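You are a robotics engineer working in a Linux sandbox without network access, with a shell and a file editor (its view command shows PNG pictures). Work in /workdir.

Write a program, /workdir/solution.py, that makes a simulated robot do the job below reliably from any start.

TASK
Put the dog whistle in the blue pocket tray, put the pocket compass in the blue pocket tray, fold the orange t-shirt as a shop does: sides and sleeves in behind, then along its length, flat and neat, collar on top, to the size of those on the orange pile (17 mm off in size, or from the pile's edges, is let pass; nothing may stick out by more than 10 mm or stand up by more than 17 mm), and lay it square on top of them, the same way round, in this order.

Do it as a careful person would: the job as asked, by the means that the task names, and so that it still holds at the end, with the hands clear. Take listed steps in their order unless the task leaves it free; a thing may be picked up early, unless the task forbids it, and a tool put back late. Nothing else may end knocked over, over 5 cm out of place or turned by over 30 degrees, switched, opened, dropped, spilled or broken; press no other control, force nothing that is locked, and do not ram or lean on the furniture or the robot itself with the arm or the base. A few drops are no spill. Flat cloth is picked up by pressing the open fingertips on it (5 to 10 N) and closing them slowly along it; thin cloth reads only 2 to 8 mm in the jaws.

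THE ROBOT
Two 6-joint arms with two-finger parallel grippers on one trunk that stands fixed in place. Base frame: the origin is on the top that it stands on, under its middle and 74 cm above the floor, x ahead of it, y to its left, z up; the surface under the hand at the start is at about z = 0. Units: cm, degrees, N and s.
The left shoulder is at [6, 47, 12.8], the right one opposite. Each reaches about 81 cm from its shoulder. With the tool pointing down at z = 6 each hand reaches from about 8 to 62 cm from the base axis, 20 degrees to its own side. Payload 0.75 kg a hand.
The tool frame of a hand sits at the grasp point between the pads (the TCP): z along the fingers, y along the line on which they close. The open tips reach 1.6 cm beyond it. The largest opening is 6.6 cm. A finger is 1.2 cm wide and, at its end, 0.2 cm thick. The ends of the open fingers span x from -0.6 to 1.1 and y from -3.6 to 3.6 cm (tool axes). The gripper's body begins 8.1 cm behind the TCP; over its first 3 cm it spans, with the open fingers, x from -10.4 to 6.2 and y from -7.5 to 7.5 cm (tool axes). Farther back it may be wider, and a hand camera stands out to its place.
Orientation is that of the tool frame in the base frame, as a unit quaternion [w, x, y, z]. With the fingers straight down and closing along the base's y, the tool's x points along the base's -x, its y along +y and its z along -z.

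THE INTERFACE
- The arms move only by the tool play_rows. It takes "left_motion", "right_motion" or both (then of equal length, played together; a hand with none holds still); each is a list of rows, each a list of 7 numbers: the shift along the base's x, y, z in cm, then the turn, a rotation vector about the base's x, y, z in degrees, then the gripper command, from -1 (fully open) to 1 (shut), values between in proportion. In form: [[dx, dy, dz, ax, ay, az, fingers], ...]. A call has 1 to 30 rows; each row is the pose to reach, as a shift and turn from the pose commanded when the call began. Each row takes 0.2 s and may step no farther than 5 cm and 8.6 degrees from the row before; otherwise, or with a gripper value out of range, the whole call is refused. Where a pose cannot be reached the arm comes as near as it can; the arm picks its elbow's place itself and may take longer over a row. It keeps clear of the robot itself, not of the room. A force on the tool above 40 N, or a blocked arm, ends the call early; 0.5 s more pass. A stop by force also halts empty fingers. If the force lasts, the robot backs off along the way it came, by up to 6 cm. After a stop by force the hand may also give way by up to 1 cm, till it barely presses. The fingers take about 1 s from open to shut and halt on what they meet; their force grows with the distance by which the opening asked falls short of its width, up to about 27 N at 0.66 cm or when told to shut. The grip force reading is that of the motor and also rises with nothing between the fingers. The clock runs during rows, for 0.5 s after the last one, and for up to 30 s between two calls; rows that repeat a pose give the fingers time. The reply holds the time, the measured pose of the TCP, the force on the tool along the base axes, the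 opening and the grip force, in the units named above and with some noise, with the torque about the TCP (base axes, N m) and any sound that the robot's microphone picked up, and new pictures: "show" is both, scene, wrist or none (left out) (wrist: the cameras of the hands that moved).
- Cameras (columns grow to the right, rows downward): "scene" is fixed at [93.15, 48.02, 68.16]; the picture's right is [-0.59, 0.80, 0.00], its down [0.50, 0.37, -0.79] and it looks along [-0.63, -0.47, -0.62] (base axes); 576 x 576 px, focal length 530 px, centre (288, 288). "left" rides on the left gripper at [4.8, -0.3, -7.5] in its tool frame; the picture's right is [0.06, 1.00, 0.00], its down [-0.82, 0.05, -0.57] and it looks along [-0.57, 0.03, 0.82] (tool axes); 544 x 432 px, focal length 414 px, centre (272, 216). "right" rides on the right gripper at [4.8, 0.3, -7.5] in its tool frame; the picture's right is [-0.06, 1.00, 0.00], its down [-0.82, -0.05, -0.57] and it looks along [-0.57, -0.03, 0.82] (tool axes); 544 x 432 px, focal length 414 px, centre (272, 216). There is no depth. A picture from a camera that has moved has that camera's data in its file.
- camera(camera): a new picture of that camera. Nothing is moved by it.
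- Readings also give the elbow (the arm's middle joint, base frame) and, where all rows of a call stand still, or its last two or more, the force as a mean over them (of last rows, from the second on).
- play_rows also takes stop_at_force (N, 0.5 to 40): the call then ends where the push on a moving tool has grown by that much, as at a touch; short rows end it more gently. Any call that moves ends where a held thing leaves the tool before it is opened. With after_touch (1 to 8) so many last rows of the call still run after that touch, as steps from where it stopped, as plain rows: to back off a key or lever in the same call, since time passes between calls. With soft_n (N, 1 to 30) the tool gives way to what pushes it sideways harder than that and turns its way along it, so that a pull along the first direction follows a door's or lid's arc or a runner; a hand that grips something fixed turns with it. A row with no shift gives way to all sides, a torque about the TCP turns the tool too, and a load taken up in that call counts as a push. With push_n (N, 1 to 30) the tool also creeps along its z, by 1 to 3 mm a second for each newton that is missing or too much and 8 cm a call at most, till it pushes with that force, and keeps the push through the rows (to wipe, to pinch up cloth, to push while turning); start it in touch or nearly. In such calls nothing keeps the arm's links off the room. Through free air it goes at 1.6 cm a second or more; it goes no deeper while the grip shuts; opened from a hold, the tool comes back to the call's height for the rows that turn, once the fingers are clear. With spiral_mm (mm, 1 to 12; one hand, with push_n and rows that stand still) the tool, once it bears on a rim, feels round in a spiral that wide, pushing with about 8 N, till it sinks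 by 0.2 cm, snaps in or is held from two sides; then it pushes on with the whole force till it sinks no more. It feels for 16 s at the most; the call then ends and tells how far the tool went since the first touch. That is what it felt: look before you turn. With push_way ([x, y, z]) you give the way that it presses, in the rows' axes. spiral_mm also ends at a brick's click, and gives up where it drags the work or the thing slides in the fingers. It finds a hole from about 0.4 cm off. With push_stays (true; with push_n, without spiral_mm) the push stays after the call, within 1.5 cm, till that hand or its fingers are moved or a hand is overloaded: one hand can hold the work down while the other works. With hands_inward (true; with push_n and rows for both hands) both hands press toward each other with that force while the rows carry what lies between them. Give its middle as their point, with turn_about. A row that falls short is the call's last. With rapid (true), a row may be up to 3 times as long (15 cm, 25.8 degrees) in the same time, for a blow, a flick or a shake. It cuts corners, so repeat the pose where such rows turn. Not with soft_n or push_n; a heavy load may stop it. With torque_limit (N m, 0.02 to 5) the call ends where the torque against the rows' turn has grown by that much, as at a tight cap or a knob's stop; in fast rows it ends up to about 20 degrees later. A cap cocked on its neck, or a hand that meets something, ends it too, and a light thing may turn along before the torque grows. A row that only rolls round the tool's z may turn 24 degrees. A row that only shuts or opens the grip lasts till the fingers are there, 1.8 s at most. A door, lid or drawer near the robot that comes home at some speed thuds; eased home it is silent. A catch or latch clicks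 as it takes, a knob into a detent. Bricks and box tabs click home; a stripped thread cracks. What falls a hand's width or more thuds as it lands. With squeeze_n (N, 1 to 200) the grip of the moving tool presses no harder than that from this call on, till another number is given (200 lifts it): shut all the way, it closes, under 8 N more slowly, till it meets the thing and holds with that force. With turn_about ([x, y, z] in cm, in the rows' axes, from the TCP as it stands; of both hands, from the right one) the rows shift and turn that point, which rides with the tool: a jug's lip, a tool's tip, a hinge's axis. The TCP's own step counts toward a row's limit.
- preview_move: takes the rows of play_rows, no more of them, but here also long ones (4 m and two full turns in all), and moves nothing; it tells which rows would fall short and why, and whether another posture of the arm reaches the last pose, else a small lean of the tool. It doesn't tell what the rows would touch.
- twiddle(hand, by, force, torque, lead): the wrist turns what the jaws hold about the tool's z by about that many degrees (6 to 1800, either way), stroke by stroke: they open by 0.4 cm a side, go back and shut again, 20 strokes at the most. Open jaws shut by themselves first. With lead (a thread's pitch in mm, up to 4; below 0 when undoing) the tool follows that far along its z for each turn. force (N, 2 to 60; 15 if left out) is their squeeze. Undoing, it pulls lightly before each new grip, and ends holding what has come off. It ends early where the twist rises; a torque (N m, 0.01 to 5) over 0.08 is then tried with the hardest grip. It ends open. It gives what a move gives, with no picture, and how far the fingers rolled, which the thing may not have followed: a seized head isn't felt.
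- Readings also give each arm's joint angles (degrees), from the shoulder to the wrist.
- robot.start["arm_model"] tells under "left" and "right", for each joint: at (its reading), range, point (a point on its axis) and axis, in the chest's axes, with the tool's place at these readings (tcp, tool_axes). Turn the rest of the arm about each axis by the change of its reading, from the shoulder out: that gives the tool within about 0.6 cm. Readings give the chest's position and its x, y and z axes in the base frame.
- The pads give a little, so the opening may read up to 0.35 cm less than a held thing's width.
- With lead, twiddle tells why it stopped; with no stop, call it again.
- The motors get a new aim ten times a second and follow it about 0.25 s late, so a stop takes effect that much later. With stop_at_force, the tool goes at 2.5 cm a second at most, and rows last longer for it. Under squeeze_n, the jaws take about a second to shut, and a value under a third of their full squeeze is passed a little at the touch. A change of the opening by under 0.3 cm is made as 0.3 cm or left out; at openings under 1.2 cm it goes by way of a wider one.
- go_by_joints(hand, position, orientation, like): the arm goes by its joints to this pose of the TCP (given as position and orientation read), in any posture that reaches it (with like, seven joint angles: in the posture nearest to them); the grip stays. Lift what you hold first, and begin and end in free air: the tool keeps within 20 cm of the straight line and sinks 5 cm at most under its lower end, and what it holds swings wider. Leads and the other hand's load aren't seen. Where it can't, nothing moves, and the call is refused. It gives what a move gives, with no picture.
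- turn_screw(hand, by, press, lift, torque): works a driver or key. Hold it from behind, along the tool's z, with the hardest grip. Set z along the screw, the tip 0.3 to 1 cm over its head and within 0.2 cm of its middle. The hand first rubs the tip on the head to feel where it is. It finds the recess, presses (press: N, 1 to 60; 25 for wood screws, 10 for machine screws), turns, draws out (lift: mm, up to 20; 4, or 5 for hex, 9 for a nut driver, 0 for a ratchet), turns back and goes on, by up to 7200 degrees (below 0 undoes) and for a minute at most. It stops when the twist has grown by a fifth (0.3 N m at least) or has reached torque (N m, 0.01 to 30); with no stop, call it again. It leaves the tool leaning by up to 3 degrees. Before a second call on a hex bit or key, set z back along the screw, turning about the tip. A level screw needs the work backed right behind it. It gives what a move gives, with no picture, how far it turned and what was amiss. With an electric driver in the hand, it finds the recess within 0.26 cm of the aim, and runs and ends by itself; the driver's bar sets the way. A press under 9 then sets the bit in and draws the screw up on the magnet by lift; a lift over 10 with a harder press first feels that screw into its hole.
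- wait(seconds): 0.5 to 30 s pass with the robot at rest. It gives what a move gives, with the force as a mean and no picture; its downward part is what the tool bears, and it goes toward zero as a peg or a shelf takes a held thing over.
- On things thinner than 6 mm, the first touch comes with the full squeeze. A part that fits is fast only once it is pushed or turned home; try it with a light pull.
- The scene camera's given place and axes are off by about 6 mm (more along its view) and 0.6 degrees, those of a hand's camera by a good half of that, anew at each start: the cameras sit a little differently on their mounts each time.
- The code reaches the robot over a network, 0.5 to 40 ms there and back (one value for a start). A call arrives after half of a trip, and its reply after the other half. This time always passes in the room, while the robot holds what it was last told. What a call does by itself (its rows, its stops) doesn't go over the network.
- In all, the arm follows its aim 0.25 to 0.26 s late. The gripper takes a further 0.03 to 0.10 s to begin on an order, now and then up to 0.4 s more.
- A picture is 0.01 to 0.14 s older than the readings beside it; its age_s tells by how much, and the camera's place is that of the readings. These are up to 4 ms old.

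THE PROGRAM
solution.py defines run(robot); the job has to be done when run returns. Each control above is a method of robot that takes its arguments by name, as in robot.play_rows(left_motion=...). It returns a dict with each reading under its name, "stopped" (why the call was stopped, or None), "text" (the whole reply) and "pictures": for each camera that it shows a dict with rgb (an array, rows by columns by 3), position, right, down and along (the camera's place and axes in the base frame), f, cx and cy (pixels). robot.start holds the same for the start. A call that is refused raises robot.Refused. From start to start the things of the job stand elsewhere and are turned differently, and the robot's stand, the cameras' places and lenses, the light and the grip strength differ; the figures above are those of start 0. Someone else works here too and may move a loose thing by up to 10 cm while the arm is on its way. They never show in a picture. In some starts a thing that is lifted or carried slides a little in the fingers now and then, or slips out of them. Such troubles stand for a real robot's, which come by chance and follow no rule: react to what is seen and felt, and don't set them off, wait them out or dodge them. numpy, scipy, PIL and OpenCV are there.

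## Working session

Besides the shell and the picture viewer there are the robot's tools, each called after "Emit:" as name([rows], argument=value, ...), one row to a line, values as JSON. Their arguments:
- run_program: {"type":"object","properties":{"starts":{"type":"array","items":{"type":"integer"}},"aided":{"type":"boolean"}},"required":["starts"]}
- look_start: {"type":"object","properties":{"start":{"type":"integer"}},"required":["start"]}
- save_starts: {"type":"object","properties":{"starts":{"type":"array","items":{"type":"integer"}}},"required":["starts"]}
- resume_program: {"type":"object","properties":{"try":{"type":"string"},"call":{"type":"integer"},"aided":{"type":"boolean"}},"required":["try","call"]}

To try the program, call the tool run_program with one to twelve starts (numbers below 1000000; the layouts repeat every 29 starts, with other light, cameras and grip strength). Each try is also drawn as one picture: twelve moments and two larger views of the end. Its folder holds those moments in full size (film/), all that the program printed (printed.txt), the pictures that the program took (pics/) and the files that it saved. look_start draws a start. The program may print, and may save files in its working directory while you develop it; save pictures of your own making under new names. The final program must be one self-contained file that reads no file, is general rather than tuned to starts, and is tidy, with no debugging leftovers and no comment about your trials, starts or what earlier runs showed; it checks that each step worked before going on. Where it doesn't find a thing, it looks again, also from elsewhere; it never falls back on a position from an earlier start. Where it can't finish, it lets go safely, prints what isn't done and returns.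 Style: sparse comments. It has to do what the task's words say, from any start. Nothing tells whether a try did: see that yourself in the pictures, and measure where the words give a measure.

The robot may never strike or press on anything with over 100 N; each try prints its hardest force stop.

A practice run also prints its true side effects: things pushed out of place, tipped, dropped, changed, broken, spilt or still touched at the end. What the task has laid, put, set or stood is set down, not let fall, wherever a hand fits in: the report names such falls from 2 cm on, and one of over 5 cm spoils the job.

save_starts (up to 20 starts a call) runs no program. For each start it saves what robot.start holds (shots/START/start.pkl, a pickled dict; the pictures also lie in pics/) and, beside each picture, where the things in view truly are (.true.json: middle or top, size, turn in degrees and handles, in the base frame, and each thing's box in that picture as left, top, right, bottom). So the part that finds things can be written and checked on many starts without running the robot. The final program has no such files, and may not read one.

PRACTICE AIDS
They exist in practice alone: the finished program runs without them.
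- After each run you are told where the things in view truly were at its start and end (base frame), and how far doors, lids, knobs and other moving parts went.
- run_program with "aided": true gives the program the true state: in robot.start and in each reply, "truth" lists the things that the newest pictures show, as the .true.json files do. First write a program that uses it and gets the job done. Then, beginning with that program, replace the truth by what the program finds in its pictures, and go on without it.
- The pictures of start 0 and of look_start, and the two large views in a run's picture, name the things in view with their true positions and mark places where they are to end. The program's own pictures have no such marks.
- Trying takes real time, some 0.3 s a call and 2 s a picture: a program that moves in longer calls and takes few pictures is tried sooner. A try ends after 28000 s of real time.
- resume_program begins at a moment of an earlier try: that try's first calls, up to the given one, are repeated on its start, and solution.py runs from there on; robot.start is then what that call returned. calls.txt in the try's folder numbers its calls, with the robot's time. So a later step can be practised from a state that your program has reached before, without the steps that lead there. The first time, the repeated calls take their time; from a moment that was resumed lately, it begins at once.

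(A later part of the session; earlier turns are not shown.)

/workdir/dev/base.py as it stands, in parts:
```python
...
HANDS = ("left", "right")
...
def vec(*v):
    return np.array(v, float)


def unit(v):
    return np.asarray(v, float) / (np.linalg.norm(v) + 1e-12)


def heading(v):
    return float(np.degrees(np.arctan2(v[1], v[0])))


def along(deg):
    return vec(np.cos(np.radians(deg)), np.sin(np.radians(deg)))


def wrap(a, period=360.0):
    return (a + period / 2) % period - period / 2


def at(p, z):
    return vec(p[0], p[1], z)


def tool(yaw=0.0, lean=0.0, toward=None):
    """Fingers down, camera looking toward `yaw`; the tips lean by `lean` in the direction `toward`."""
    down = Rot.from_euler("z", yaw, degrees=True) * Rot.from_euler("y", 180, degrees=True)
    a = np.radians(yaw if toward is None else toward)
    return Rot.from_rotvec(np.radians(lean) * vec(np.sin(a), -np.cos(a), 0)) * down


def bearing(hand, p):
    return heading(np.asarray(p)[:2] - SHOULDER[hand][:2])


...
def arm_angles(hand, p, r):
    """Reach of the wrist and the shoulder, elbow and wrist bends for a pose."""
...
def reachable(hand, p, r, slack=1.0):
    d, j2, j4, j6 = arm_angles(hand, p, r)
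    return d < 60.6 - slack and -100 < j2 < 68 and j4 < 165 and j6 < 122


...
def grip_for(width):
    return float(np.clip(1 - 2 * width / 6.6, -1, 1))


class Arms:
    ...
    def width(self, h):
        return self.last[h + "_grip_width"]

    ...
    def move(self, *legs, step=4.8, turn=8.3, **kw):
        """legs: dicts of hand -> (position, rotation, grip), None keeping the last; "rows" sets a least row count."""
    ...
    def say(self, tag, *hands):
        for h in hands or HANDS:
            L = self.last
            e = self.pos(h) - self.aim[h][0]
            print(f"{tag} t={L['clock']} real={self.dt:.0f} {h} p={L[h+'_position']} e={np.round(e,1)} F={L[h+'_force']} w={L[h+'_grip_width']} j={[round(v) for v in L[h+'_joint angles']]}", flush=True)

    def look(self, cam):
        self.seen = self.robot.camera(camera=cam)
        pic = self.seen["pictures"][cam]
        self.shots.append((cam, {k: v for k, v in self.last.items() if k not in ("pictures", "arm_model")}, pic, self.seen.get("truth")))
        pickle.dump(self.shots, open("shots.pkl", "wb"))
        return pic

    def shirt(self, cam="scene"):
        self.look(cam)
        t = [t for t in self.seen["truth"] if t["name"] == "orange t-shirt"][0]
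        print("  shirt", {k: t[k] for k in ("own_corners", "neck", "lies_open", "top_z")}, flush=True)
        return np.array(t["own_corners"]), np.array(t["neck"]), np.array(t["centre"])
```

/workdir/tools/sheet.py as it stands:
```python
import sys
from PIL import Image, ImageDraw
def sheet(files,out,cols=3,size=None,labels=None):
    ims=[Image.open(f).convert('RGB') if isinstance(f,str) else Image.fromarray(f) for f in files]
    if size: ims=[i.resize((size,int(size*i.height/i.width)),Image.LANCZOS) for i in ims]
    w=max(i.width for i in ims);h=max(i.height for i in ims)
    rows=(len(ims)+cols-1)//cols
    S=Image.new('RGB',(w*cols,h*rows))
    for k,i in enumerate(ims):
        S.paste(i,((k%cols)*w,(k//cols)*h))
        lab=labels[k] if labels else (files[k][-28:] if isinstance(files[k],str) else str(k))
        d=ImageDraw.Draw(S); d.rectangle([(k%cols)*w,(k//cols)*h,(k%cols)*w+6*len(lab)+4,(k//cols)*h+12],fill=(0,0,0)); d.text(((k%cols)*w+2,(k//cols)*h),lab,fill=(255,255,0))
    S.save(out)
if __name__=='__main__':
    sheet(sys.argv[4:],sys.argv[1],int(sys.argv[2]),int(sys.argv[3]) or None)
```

Emit:
run_program(starts=[0,18], aided=true)

```text
start 0: the program ran to its end; ended at 32 s after 23 calls; force stops 0; side effects: youth tee is still touched; picture: runs/004_start0/film.png
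truly, at the start (base frame, cm): dog whistle middle [50.6, -10.0, 0.9], turned -24.0 degrees; blue pocket tray top [51.2, -25.1, 0.4], turned 71.0 degrees; pocket compass middle [43.4, 0.5, 0.9], turned -152.0 degrees; orange t-shirt middle [43.9, 33.8, 2.2], its own corners (two of the hem, then the upper outer ends) [[48.2, 31.9, 0.1], [44.6, 35.2, 2.2], [52.4, 27.4, 0.3], [46.9, 41.3, 0.1]], the middle of its top edge [34.1, 25.8, 0.4], 24% lying open; folded orange t-shirt middle [24.2, -27.4, 3.1], turned 77.0 degrees; folded orange t-shirt middle [23.3, -27.3, 1.0], turned 75.0 degrees; pocket tray middle [51.2, -25.1, 1.4], turned 71.0 degrees
truly, at the end (base frame, cm): dog whistle middle [50.6, -10.0, 0.9], turned -24.0 degrees; blue pocket tray top [51.2, -25.1, 0.4], turned 71.0 degrees; pocket compass middle [43.4, 0.5, 0.9], turned -152.0 degrees; orange t-shirt middle [41.6, 1.8, 20.7], its own corners (two of the hem, then the upper outer ends) [[38.3, 4.3, 44.3], [46.5, 5.2, 19.3], [36.4, 2.1, 1.7], [46.3, -1.2, 17.1]], the middle of its top edge [47.9, -3.3, 6.1], 10% lying open; pocket tray middle [51.2, -25.1, 1.4], turned 71.0 degrees; folded orange t-shirt middle [24.2, -27.4, 3.1], turned 77.0 degrees; folded orange t-shirt middle [23.3, -27.3, 1.0], turned 75.0 degrees
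.4, -0.4, 10.8] w=4.03 j=[34, 12, 0, 117, 1, 50, -1]
pinched t=8.8 real=107 left p=[35.5, 26.73, 2.06] e=[0. 0. 0.] F=[1.2, 0.9, 12.5] w=0.45 j=[34, 12, 0, 117, 1, 50, -1]
hang t=12.0 real=182 left p=[34.97, 9.86, 53.58] e=[-0.  -0.1 -1.4] F=[-7.8, 9.6, -16.3] w=0.45 j=[52, 7, 0, 36, 1, 78, 0]
  shirt {'own_corners': [[32.1, 7.0, 8.9], [40.5, 4.1, 13.2], [45.6, 4.5, 36.6], [37.0, -0.5, 32.6]], 'neck': [36.4, 8.5, 51.7], 'lies_open': 0.11, 'top_z': 54.8}
right hand out of reach, approached as far as the arm can: row 6 (row 6: the arm can't take that pose from this posture; short by 3.7 cm and 2.0 degrees)
grab t=16.5 real=270 right p=[32.59, 7.83, 9.57] e=[ 0.1  0.1 -0.3] F=[-5.4, -9.9, 2.4] w=0.0 j=[64, 27, 0, 98, -2, -5, 2]
  shirt {'own_corners': [[34.2, 9.2, 9.2], [40.4, 6.6, 13.1], [44.9, 7.5, 36.2], [37.5, 0.8, 32.2]], 'neck': [36.4, 8.4, 51.9], 'lies_open': 0.11, 'top_z': 54.9}
right hand out of reach, approached as far as the arm can: row 16 (row 16: joint 4, 6 at its end (1 is at the shoulder); short by 2.2 cm and 1.0 degrees)
hang2 t=21.0 real=370 left p=[30.02, 34.63, 39.23] e=[0. 0. 0.] F=[3.8, -3.6, 7.1] w=6.6 j=[27, -44, 0, 110, 0, 60, 0]
hang2 t=21.0 real=370 right p=[35.38, 4.5, 43.01] e=[0. 0. 0.] F=[-7.3, -14.9, -12.6] w=0.0 j=[59, 13, 0, 58, -176, -41, 176]
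  shirt {'own_corners': [[37.1, 5.8, 43.7], [36.0, -2.7, 17.5], [35.0, 12.6, 0.1], [36.9, 1.3, 11.4]], 'neck': [43.2, 0.7, 2.1], 'lies_open': 0.14, 'top_z': 45.7}
  shirt {'own_corners': [[37.1, 5.9, 43.7], [41.4, -2.2, 17.5], [31.8, 10.8, 0.1], [40.1, 1.4, 11.3]], 'neck': [45.1, 3.3, 1.5], 'lies_open': 0.13, 'top_z': 45.7}
grab t=30.9 real=532 left p=[41.49, -2.45, 16.66] e=[-0.5  0.5 -0.5] F=[-8.6, 1.3, 4.0] w=0.72 j=[55, 21, 0, 100, -173, 11, 175]
  shirt {'own_corners': [[37.2, 5.9, 43.8], [46.7, 0.8, 18.5], [35.2, -1.2, 0.1], [46.2, -4.9, 14.3]], 'neck': [48.5, -4.5, 3.0], 'lies_open': 0.11, 'top_z': 45.7}
left hand out of reach, approached as far as the arm can: row 2 (row 2: the arm can't take that pose from this posture; short by 1.7 cm and 1.0 degrees)
spread t=32.2 real=562 left p=[41.45, 1.39, 20.61] e=[0. 0. 0.] F=[8.7, -9.2, -4.0] w=0.72 j=[52, 12, 0, 102, -158, 2, 158]
spread t=32.2 real=562 right p=[36.64, 2.98, 43.53] e=[0. 0. 0.] F=[-7.1, -8.7, -11.7] w=0.0 j=[57, 13, 0, 56, -175, -46, 175]
  shirt {'own_corners': [[38.3, 4.3, 44.3], [46.5, 5.2, 19.3], [36.5, 2.3, 1.7], [46.3, -1.2, 17.1]], 'neck': [47.8, -3.2, 6.0], 'lies_open': 0.1, 'top_z': 46.1}
1798331700.6626391

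start 18: the program ran to its end; ended at 19 s after 16 calls; force stops 0; side effects: youth tee is still touched; picture: runs/004_start18/film.png
truly, at the start (base frame, cm): dog whistle middle [33.5, -15.6, 0.9], turned 95.0 degrees; blue pocket tray top [53.0, -31.9, 0.4], turned 92.0 degrees; pocket compass middle [47.1, -4.8, 0.9], turned -13.0 degrees; orange t-shirt middle [37.9, 30.6, 2.2], its own corners (two of the hem, then the upper outer ends) [[42.1, 28.9, 0.1], [38.4, 32.1, 2.2], [46.5, 24.4, 0.3], [40.7, 38.2, 0.1]], the middle of its top edge [28.2, 22.4, 0.4], 24% lying open; folded orange t-shirt middle [30.7, -37.2, 3.1], turned 102.0 degrees; folded orange t-shirt middle [29.7, -38.4, 1.0], turned 99.0 degrees; pocket tray middle [53.0, -31.9, 1.4], turned 92.0 degrees
truly, at the end (base frame, cm): dog whistle middle [33.5, -15.6, 0.9], turned 95.0 degrees; blue pocket tray top [53.0, -31.9, 0.4], turned 92.0 degrees; pocket compass middle [47.1, -4.8, 0.9], turned -13.0 degrees; orange t-shirt middle [41.2, 16.8, 28.0], its own corners (two of the hem, then the upper outer ends) [[38.2, 15.7, 3.7], [42.3, 17.2, 7.4], [41.1, 21.6, 30.9], [38.0, 14.0, 25.7]], the middle of its top edge [40.2, 14.9, 46.3], 11% lying open
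1798331105.1694832
  shirt {'own_corners': [[42.1, 28.9, 0.1], [38.4, 32.1, 2.2], [46.5, 24.4, 0.3], [40.7, 38.2, 0.1]], 'neck': [28.2, 22.4, 0.4], 'lies_open': 0.24, 'top_z': 6.3}
above t=4.7 real=8 left p=[29.11, 23.5, 4.99] e=[-0.2  0.1  1. ] F=[0.0, -1.2, 4.6] w=4.06 j=[45, 4, 0, 121, 1, 54, -1]
down t=5.6 real=21 left p=[29.24, 23.44, 2.26] e=[-0.1  0.1  1.1] F=[0.5, -0.7, 10.3] w=4.06 j=[45, 8, 0, 122, 1, 49, -1]
pinched t=8.8 real=103 left p=[29.38, 23.49, 2.2] e=[0. 0. 0.] F=[0.5, 1.0, 9.7] w=0.51 j=[45, 8, 0, 123, 1, 48, -1]
hang t=11.9 real=175 left p=[34.96, 10.04, 54.25] e=[-0.   0.  -0.8] F=[-6.9, 8.9, -14.2] w=0.47 j=[52, 8, 0, 32, 1, 80, 0]
  shirt {'own_corners': [[36.6, 4.7, 10.5], [39.0, 8.4, 13.8], [40.0, 12.2, 36.9], [39.0, 0.8, 33.6]], 'neck': [36.3, 7.6, 52.4], 'lies_open': 0.1, 'top_z': 55.8}
  shirt {'own_corners': [[35.2, 5.6, 10.3], [36.5, 10.1, 13.8], [38.9, 12.9, 36.9], [38.8, 1.6, 33.3]], 'neck': [36.3, 7.6, 52.5], 'lies_open': 0.1, 'top_z': 55.9}
grab t=17.2 real=270 right p=[39.21, 2.03, 32.68] e=[-0.1 -0.3 -0.3] F=[-6.0, -11.2, 0.0] w=0.12 j=[55, 9, 0, 84, 5, 18, -5]
  shirt {'own_corners': [[35.7, 6.3, 10.3], [36.1, 10.6, 13.8], [38.5, 13.0, 37.0], [39.3, 3.2, 32.9]], 'neck': [36.3, 7.5, 52.5], 'lies_open': 0.09, 'top_z': 56.0}
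STOP stopped in row 4 (right hand): the held thing left the tool; the commanded pose is now the measured one
spread t=19.0 real=320 left p=[38.61, 17.12, 48.27] e=[0. 0. 0.] F=[-4.3, 5.5, -9.9] w=0.47 j=[42, -8, 0, 67, 2, 63, -1]
spread t=19.0 real=320 right p=[38.37, -1.31, 46.93] e=[0. 0. 0.] F=[10.6, 13.5, 15.2] w=0.0 j=[54, 16, 0, 39, 2, 65, -1]
  shirt {'own_corners': [[38.3, 16.2, 3.7], [42.4, 17.8, 7.4], [41.1, 21.7, 31.0], [38.1, 14.2, 25.7]], 'neck': [40.2, 14.9, 46.3], 'lies_open': 0.11, 'top_z': 49.9}
1798331445.439029
```

```bash
cd /workdir; head -1 runs/004_start0/printed.txt; ls runs/004_start0/pics/*.png runs/004_start18/pics/*.png | tr '\n' ' '; python3 tools/sheet.py view/a.png 4 480 $(ls runs/004_start0/pics/*.png | tail -n +5 | head -12);  python3 tools/sheet.py view/b.png 4 480 $(ls runs/004_start18/pics/*.png | tail -n +5 | head -8)
```

```text
1798331103.907879
runs/004_start0/pics/000_left.png runs/004_start0/pics/000_right.png runs/004_start0/pics/000_scene.png runs/004_start0/pics/001_scene.png runs/004_start0/pics/009_scene.png runs/004_start0/pics/010_right.png runs/004_start0/pics/012_right.png runs/004_start0/pics/014_scene.png runs/004_start0/pics/016_scene.png runs/004_start0/pics/018_left.png runs/004_start0/pics/019_scene.png runs/004_start0/pics/021_left.png runs/004_start0/pics/024_scene.png runs/004_start0/pics/026_scene.png runs/004_start18/pics/000_left.png runs/004_start18/pics/000_right.png runs/004_start18/pics/000_scene.png runs/004_start18/pics/001_scene.png runs/004_start18/pics/009_scene.png runs/004_start18/pics/010_right.png runs/004_start18/pics/012_scene.png runs/004_start18/pics/014_right.png runs/004_start18/pics/016_scene.png runs/004_start18/pics/018_scene.png 
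```

View /workdir/view/a.png

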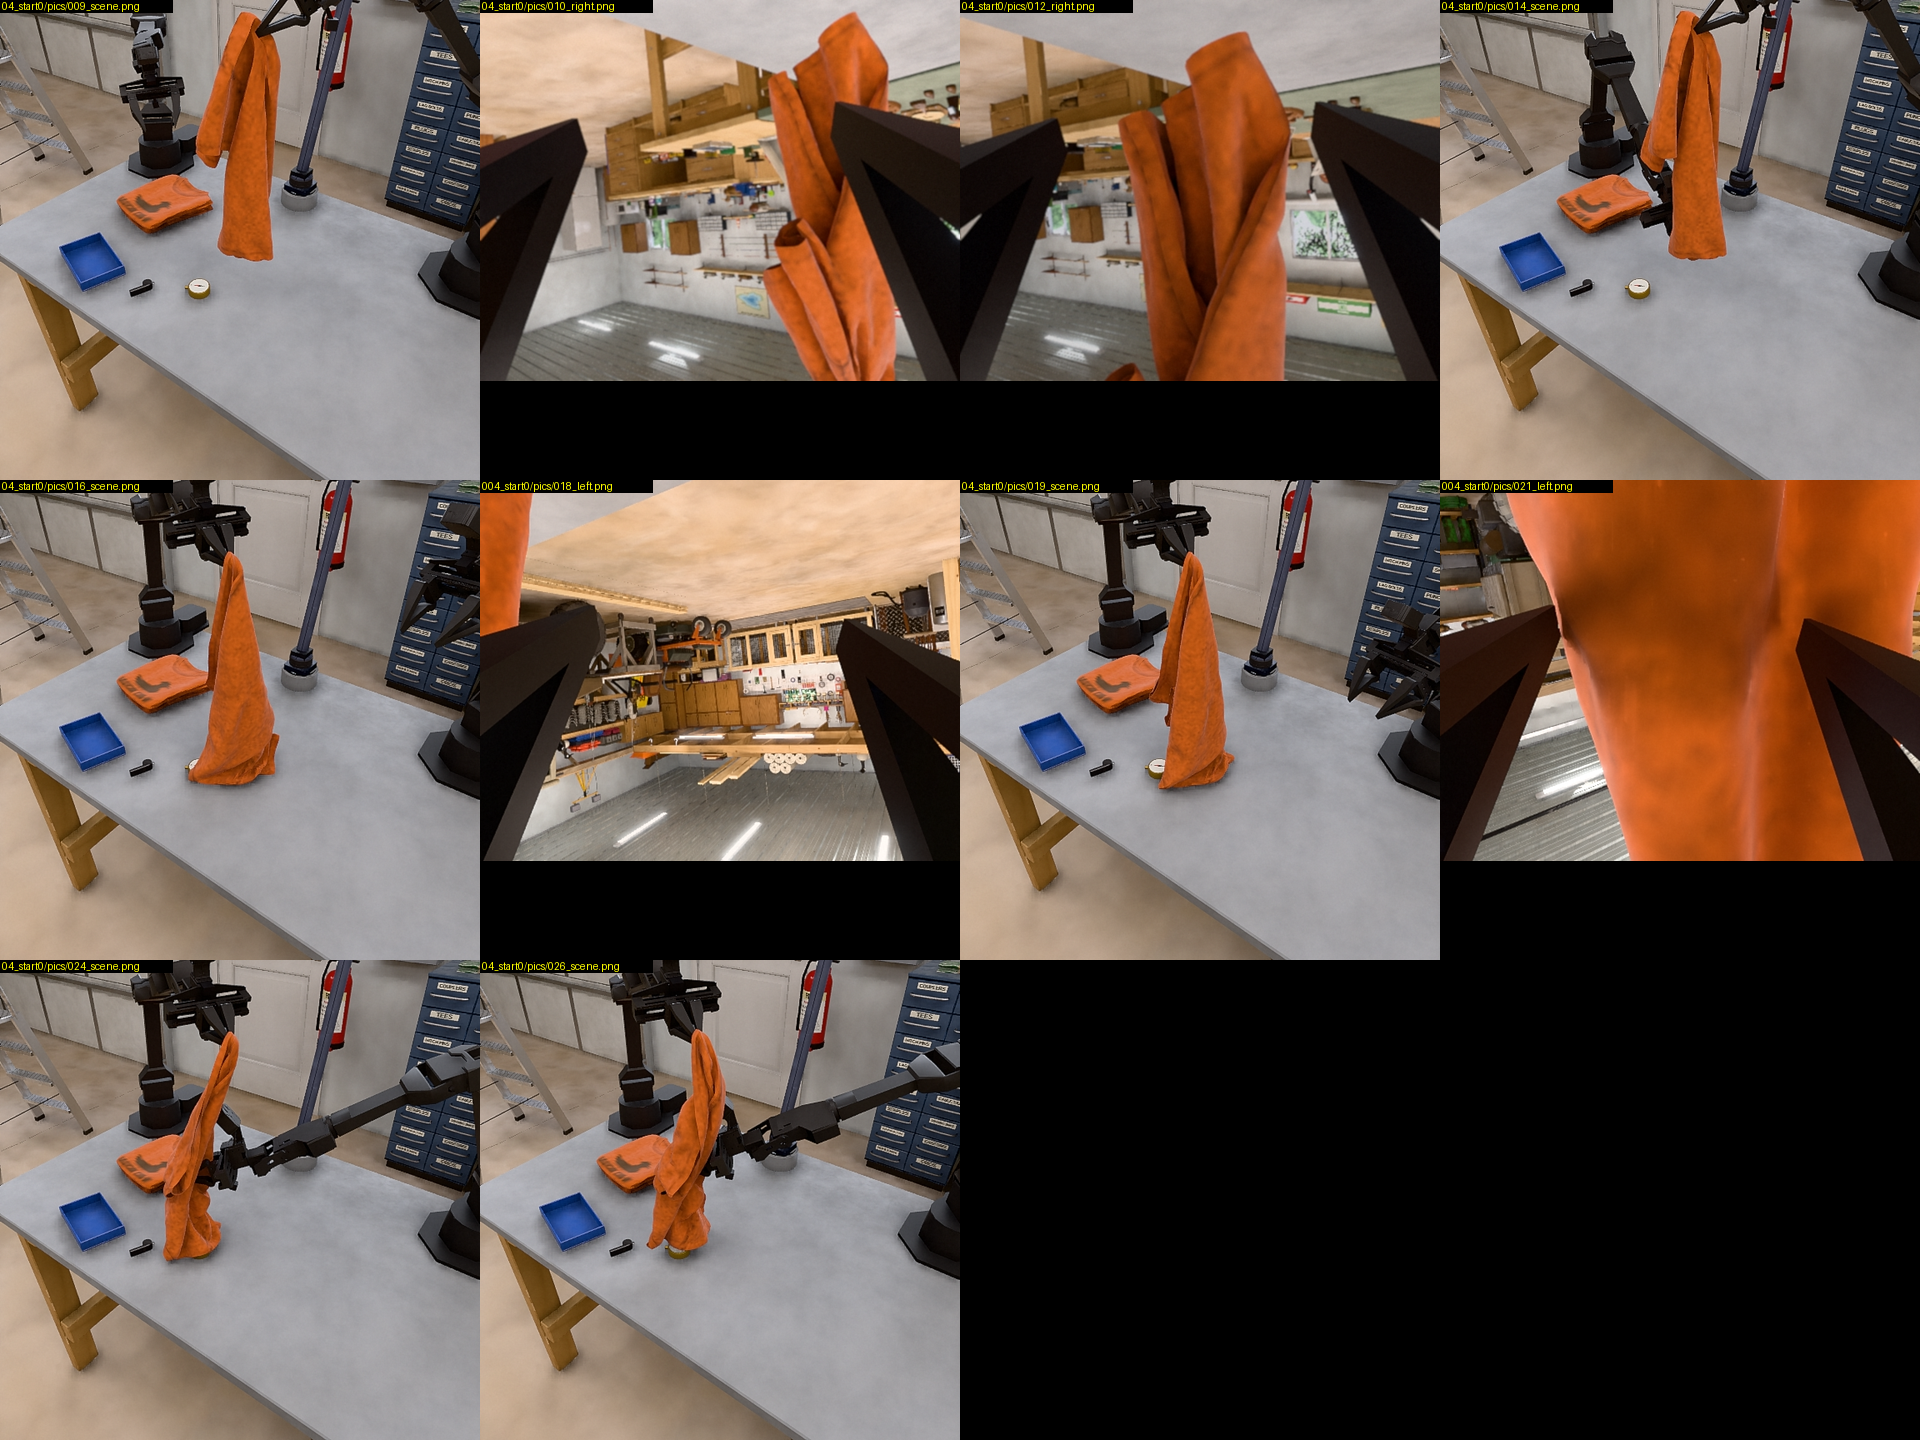

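View /workdir/view/b.png

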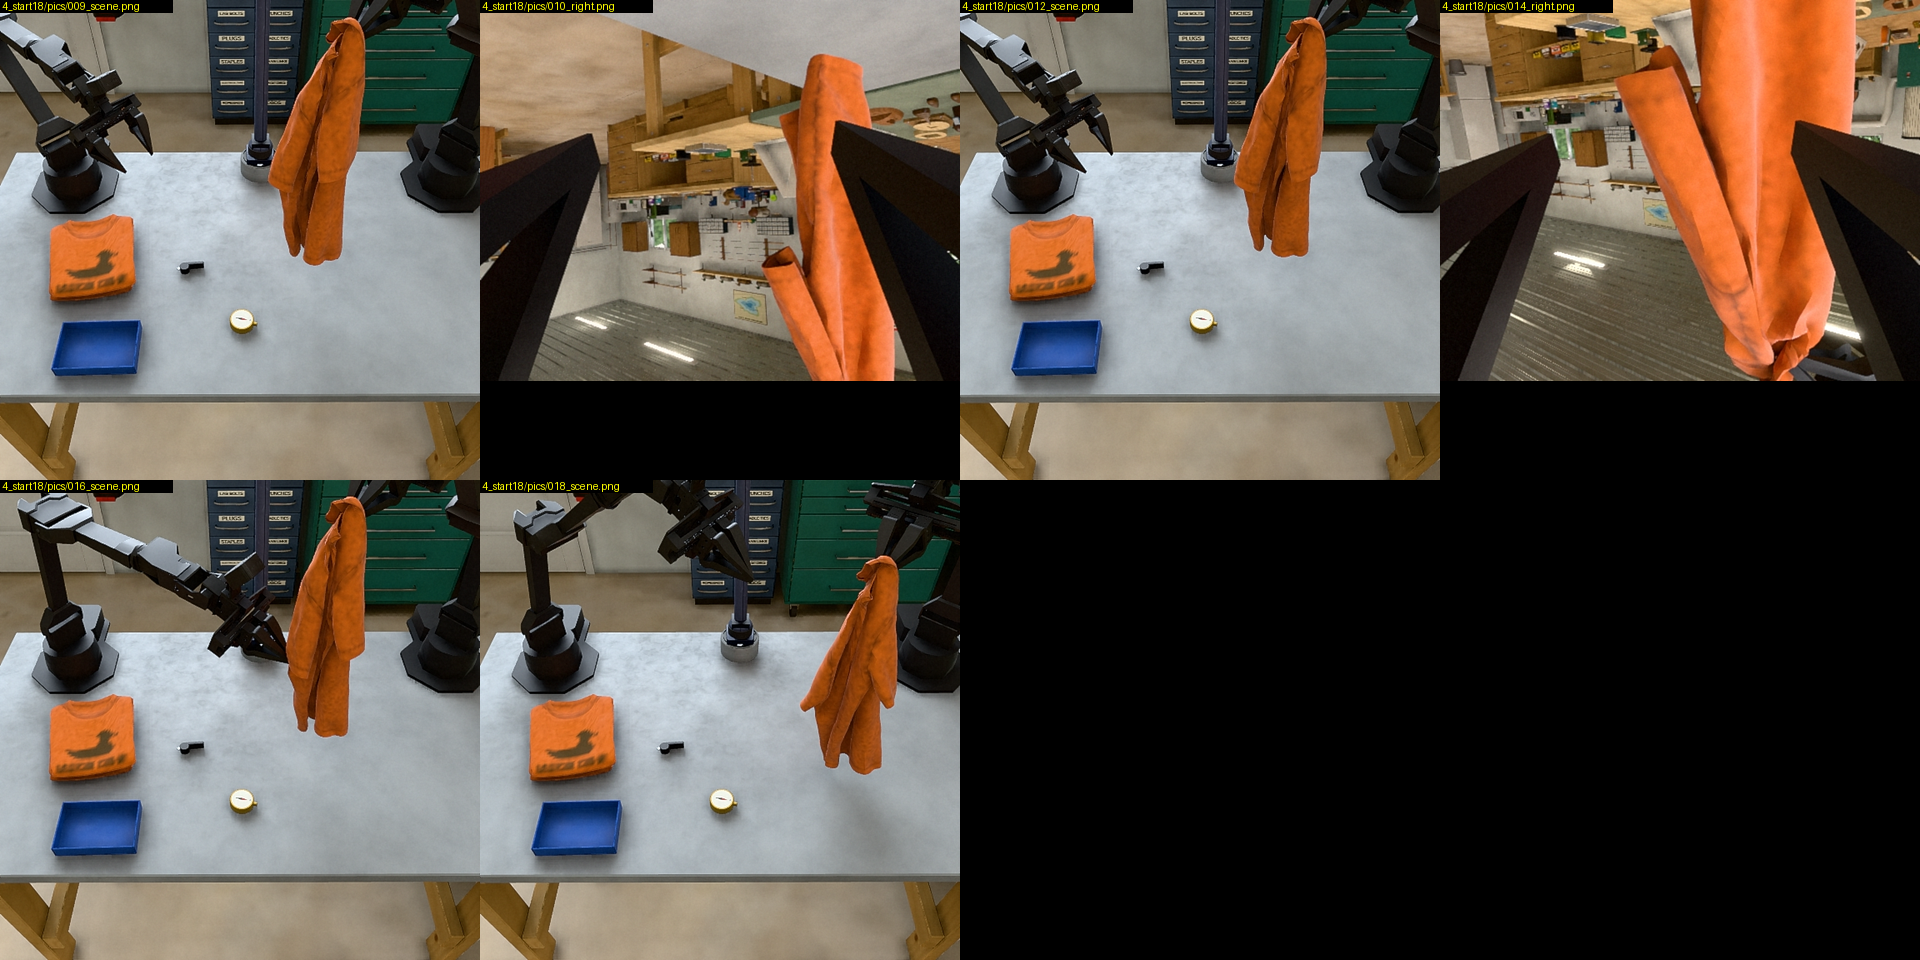

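```bash
cd /workdir
cat > tools/rect.py <<'E'
import pickle,numpy as np,cv2,sys
sys.path.insert(0,'tools')
from sheet import sheet
def rect(c,x0=-25,x1=80,y0=-85,y1=85,res=0.4,z=0.0,img=None):
    X,Y=np.meshgrid(np.arange(x1,x0,-res),np.arange(y1,y0,-res),indexing='ij')
    q=np.stack([X,Y,np.full_like(X,z)],-1)-c['position']; d=q@c['along']
    u=c['cx']+c['f']*(q@c['right'])/d; v=c['cy']+c['f']*(q@c['down'])/d
    u[d<=0]=-9
    return cv2.remap(np.ascontiguousarray(c['rgb'] if img is None else img),(u-.5).astype(np.float32),(v-.5).astype(np.float32),cv2.INTER_LINEAR)
if __name__=='__main__':
    ims=[]
    for s in range(29):
        d=pickle.load(open(f'shots/{s}/start.pkl','rb'))
        im=rect(d['pictures']['scene'],res=0.5)
        for x in (0,20,40,60):
            cv2.line(im,(0,int((80-x)/.5)),(im.shape[1],int((80-x)/.5)),(0,255,0) if x else (255,0,0),1)
        for y in (-40,-20,0,20,40,60):
            cv2.line(im,(int((85-y)/.5),0),(int((85-y)/.5),im.shape[0]),(0,255,0) if y else (255,0,0),1)
        ims.append(im)
    sheet(ims,'view/a.png',5)
E
python3 tools/rect.py
```

```text
(no output)
```

View /workdir/view/a.png

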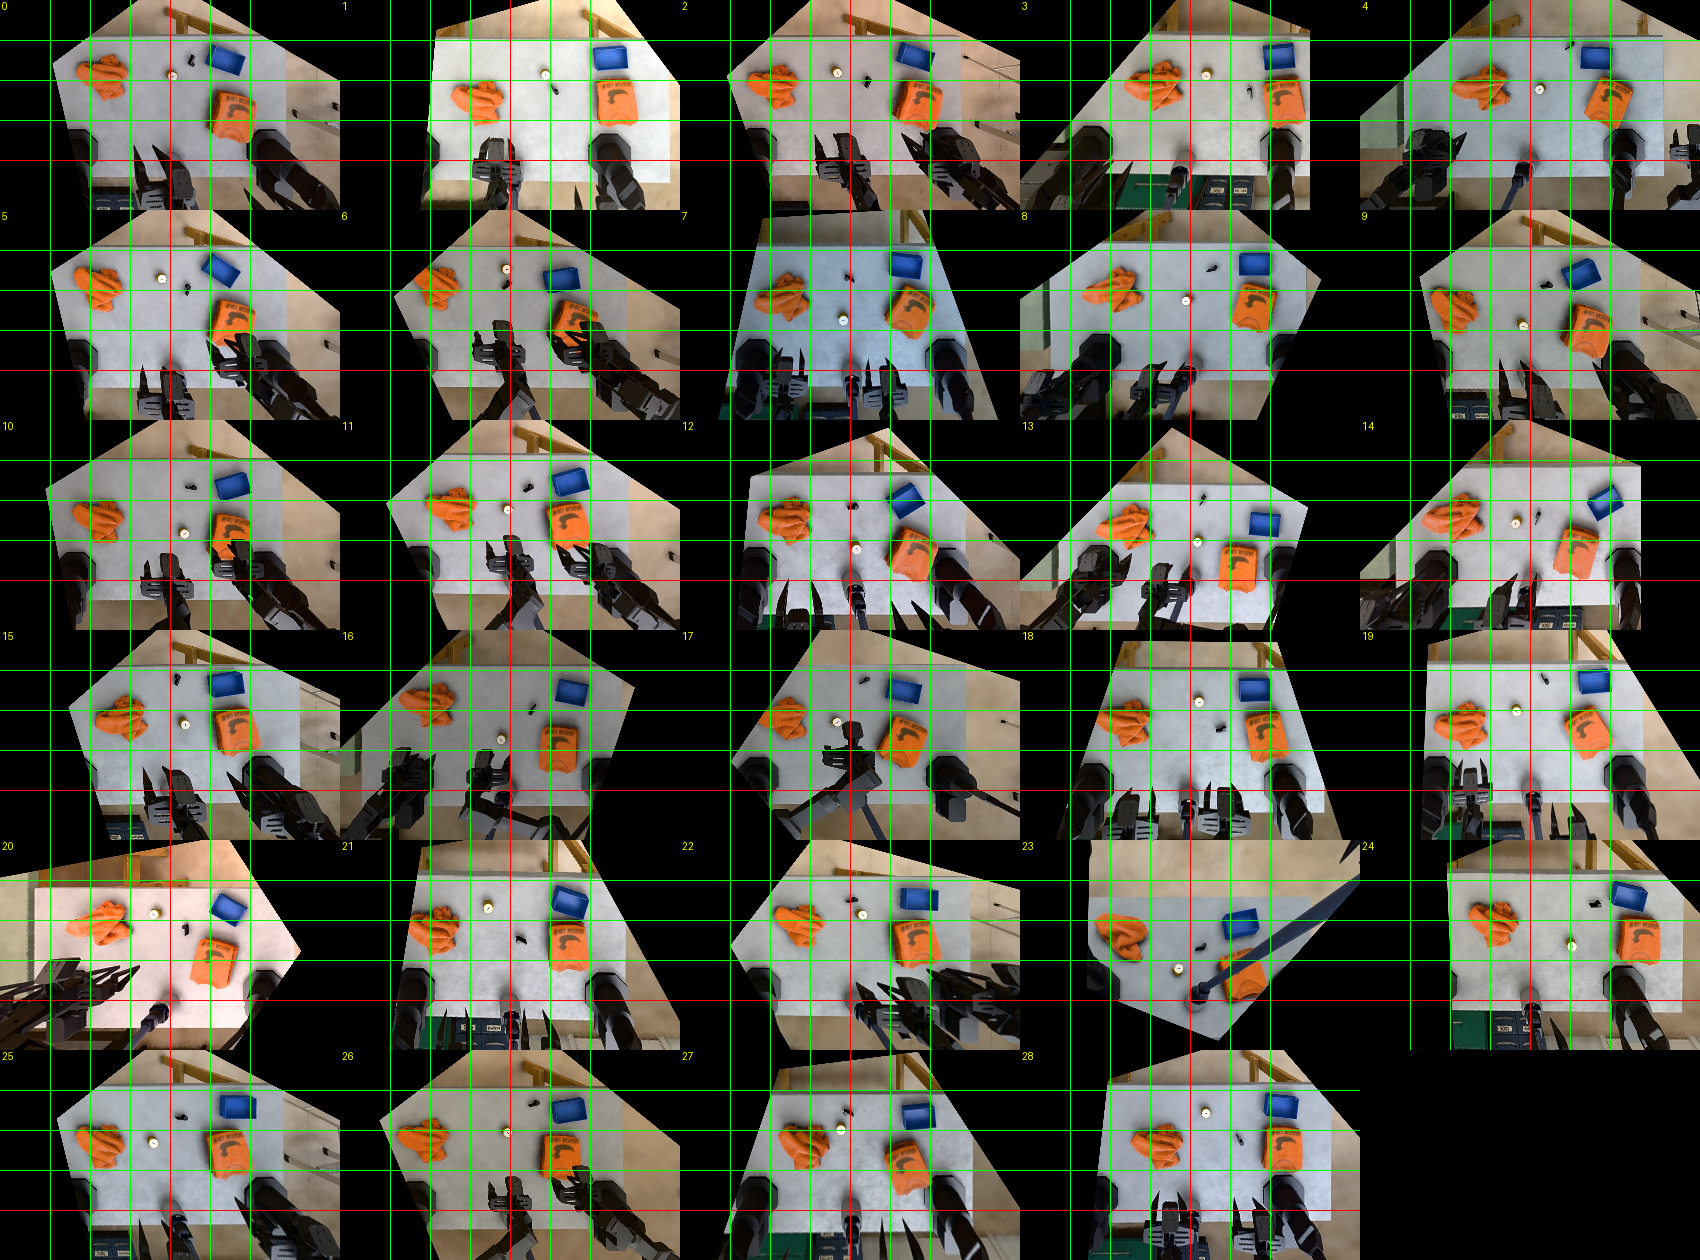

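```bash
cd /workdir
cat > dev/aid.py <<'E'

def truth(A, name):
    return [t for t in A.robot.start["truth"] if t["name"] == name]


def closing_yaw(h, p, close_dir):
    """Tool yaw whose jaws close along close_dir, nearest to the arm's bearing."""
    b = bearing(h, p)
    return b + wrap(close_dir - 90 - b, 180)


def pinch_pose(h, p, close_dir=None):
    b = bearing(h, p)
    yaw = b if close_dir is None else closing_yaw(h, p, close_dir)
    toward = yaw if abs(wrap(yaw - b)) < 60 else b
    for lean in np.arange(0, 50, 2.5):
        if reachable(h, at(p, 1.5), tool(yaw, lean, toward), 3.0):
            break
    return tool(yaw, lean, toward)


def pinch(A, spots, width=4.0, z0=3.0, push=6):
    """spots: hand -> (point, closing direction)"""
    R = {h: pinch_pose(h, *s) for h, s in spots.items()}
    A.move({h: (at(s[0], z0 + 7), R[h], grip_for(width)) for h, s in spots.items()})
    for h in spots: A.look(h)
    A.move({**{h: (at(s[0], z0 + 1), None, None) for h, s in spots.items()}}, {**{h: (at(s[0], 1.0), None, None) for h, s in spots.items()}, 'rows': 2})
    A.say('down', *spots)
    A.move({**{h: (None, None, 1) for h in spots}, 'rows': 3}, push_n=push)
    A.say('pinched', *spots)


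def small_things(A):
    tray = truth(A, 'blue pocket tray')[0]
    for name, side in (('dog whistle', 1), ('pocket compass', -1)):
        t = truth(A, name)[0]
        p = np.array(t['centre'][:2])
        r = pinch_pose('right', p, t['yaw'] + 90)
        A.move({'right': (at(p, 16), r, -1)})
        A.look('right')
        A.move({'right': (at(p, 7), r, -1)})
        A.look('right')
        A.move({'right': (at(p, 1.9), r, -1), 'rows': 3})
        A.say('at ' + name, 'right')
        A.look('right')
        A.move({'right': (None, None, 1)})
        A.say('held', 'right')
        q = np.array(tray['top'][:2]) + 3.3 * side * along(tray['yaw'])
        r = pinch_pose('right', q, tray['yaw'] + 90)
        A.move({'right': (at(p, 10), None, None)}, {'right': (at(q, 10), r, None)})
        A.look('right')
        A.move({'right': (at(q, 2.6), None, None), 'rows': 3})
        A.say('set', 'right')
        A.move({'right': (None, None, grip_for(A.width('right') + 1.2))})
        A.move({'right': (at(q, 16), None, None)})
        A.look('right')


def view_pose(h, target, height, back=10.0):
    """Camera above the arm's side of target, looking at it, hand rolled over."""
    b = bearing(h, target)
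    tilt = np.degrees(np.arctan2(back, height))
    r = tool(b + (170 if h == 'right' else -170), 35 + tilt - 8, b)
    cam = at(np.asarray(target) - back * along(b), height)
    return cam - r.apply(vec(4.8, 0, -7.5)), r, -1
E
cat > dev/e3.py <<'E'

def hang_pose(h, p, r0):
    """Lean r0 outward until p is reachable."""
    b = np.radians(bearing(h, p))
    for lean in np.arange(0, 100, 5):
        r = Rot.from_rotvec(np.radians(lean) * vec(np.sin(b), -np.cos(b), 0)) * r0
        if reachable(h, p, r, 2.5) and arm_angles(h, p, r)[3] < 112:
            break
    return np.asarray(p, float), r, None


def survey(A, c):
    A.move({'left': view_pose('left', c, 56, 12), 'right': (vec(25, -30, 25), tool(30), -1)}, rapid=True, step=9, turn=20)
    A.say('survey', 'left')
    A.look('left')
    out = A.shirt()
    A.move({'left': (vec(30, 30, 25), tool(-30), -1)}, rapid=True, step=9, turn=20)
    A.say('back', 'left')
    return out


def run(robot):
    A = Arms(robot)
    print(time.time())
    k = int(os.getcwd().split('start')[-1])
    small_things(A)
    A.move({'right': (vec(25, -30, 25), tool(30), -1)})
    oc, neck, c = A.shirt()
    oc, neck, c = survey(A, c[:2])
    u = unit(c[:2] - neck[:2])
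    p = neck[:2] + 1.5 * u
    pinch(A, {'left': (p, heading(u) + 90 * (k % 2))})
    r0 = A.aim['left'][1]
    r1 = tool(heading(r0.apply(vec(-1, 0, 0))) - heading(u))
    if abs(wrap(heading(r1.apply(vec(-1,0,0))) + 40)) > 120: print('far roll')
    y = 12
    A.move({'left': (at(p, 20), None, None)}, {'left': hang_pose('left', vec(50, y, 48), r1)}, {'left': hang_pose('left', vec(42, y, 32), r1)},
           {'left': hang_pose('left', vec(22, y, 10), r1)}, {'left': hang_pose('left', vec(12, y, 3), r1)}, {'left': (None, None, -0.2)}, {'left': (vec(14, y + 3, 14), None, None)})
    A.say('laid', 'left')
    oc, neck, c = survey(A, (30, y))
    S = oc[2:][np.argsort(oc[2:, 1])]
    spots = {}
    for h, s in zip(('right', 'left'), S):
        spots[h] = (s[:2] + 1.5 * unit(neck[:2] - s[:2]), 90)
    if np.linalg.norm(S[0] - S[1]) < 14:
        print('sleeves too close')
        return
    pinch(A, spots)
    half = 19
    def both(x, z, w=half):
        return {'left': hang_pose('left', vec(x, y + w, z), tool(0)), 'right': hang_pose('right', vec(x, y - w, z), tool(0))}
    A.move({h: (at(spots[h][0], 10), None, None) for h in HANDS}, both(35, 30), both(54, 42))
    A.say('hang')
    A.shirt()
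    A.move(both(48, 28), both(26, 9), both(16, 3), {h: (None, None, -0.2) for h in HANDS}, both(16, 14))
    A.say('laid')
    oc, neck, c = survey(A, (32, y))
    print(time.time())
E
cat dev/base.py dev/aid.py dev/e3.py > solution.py
```

```text
(no output)
```

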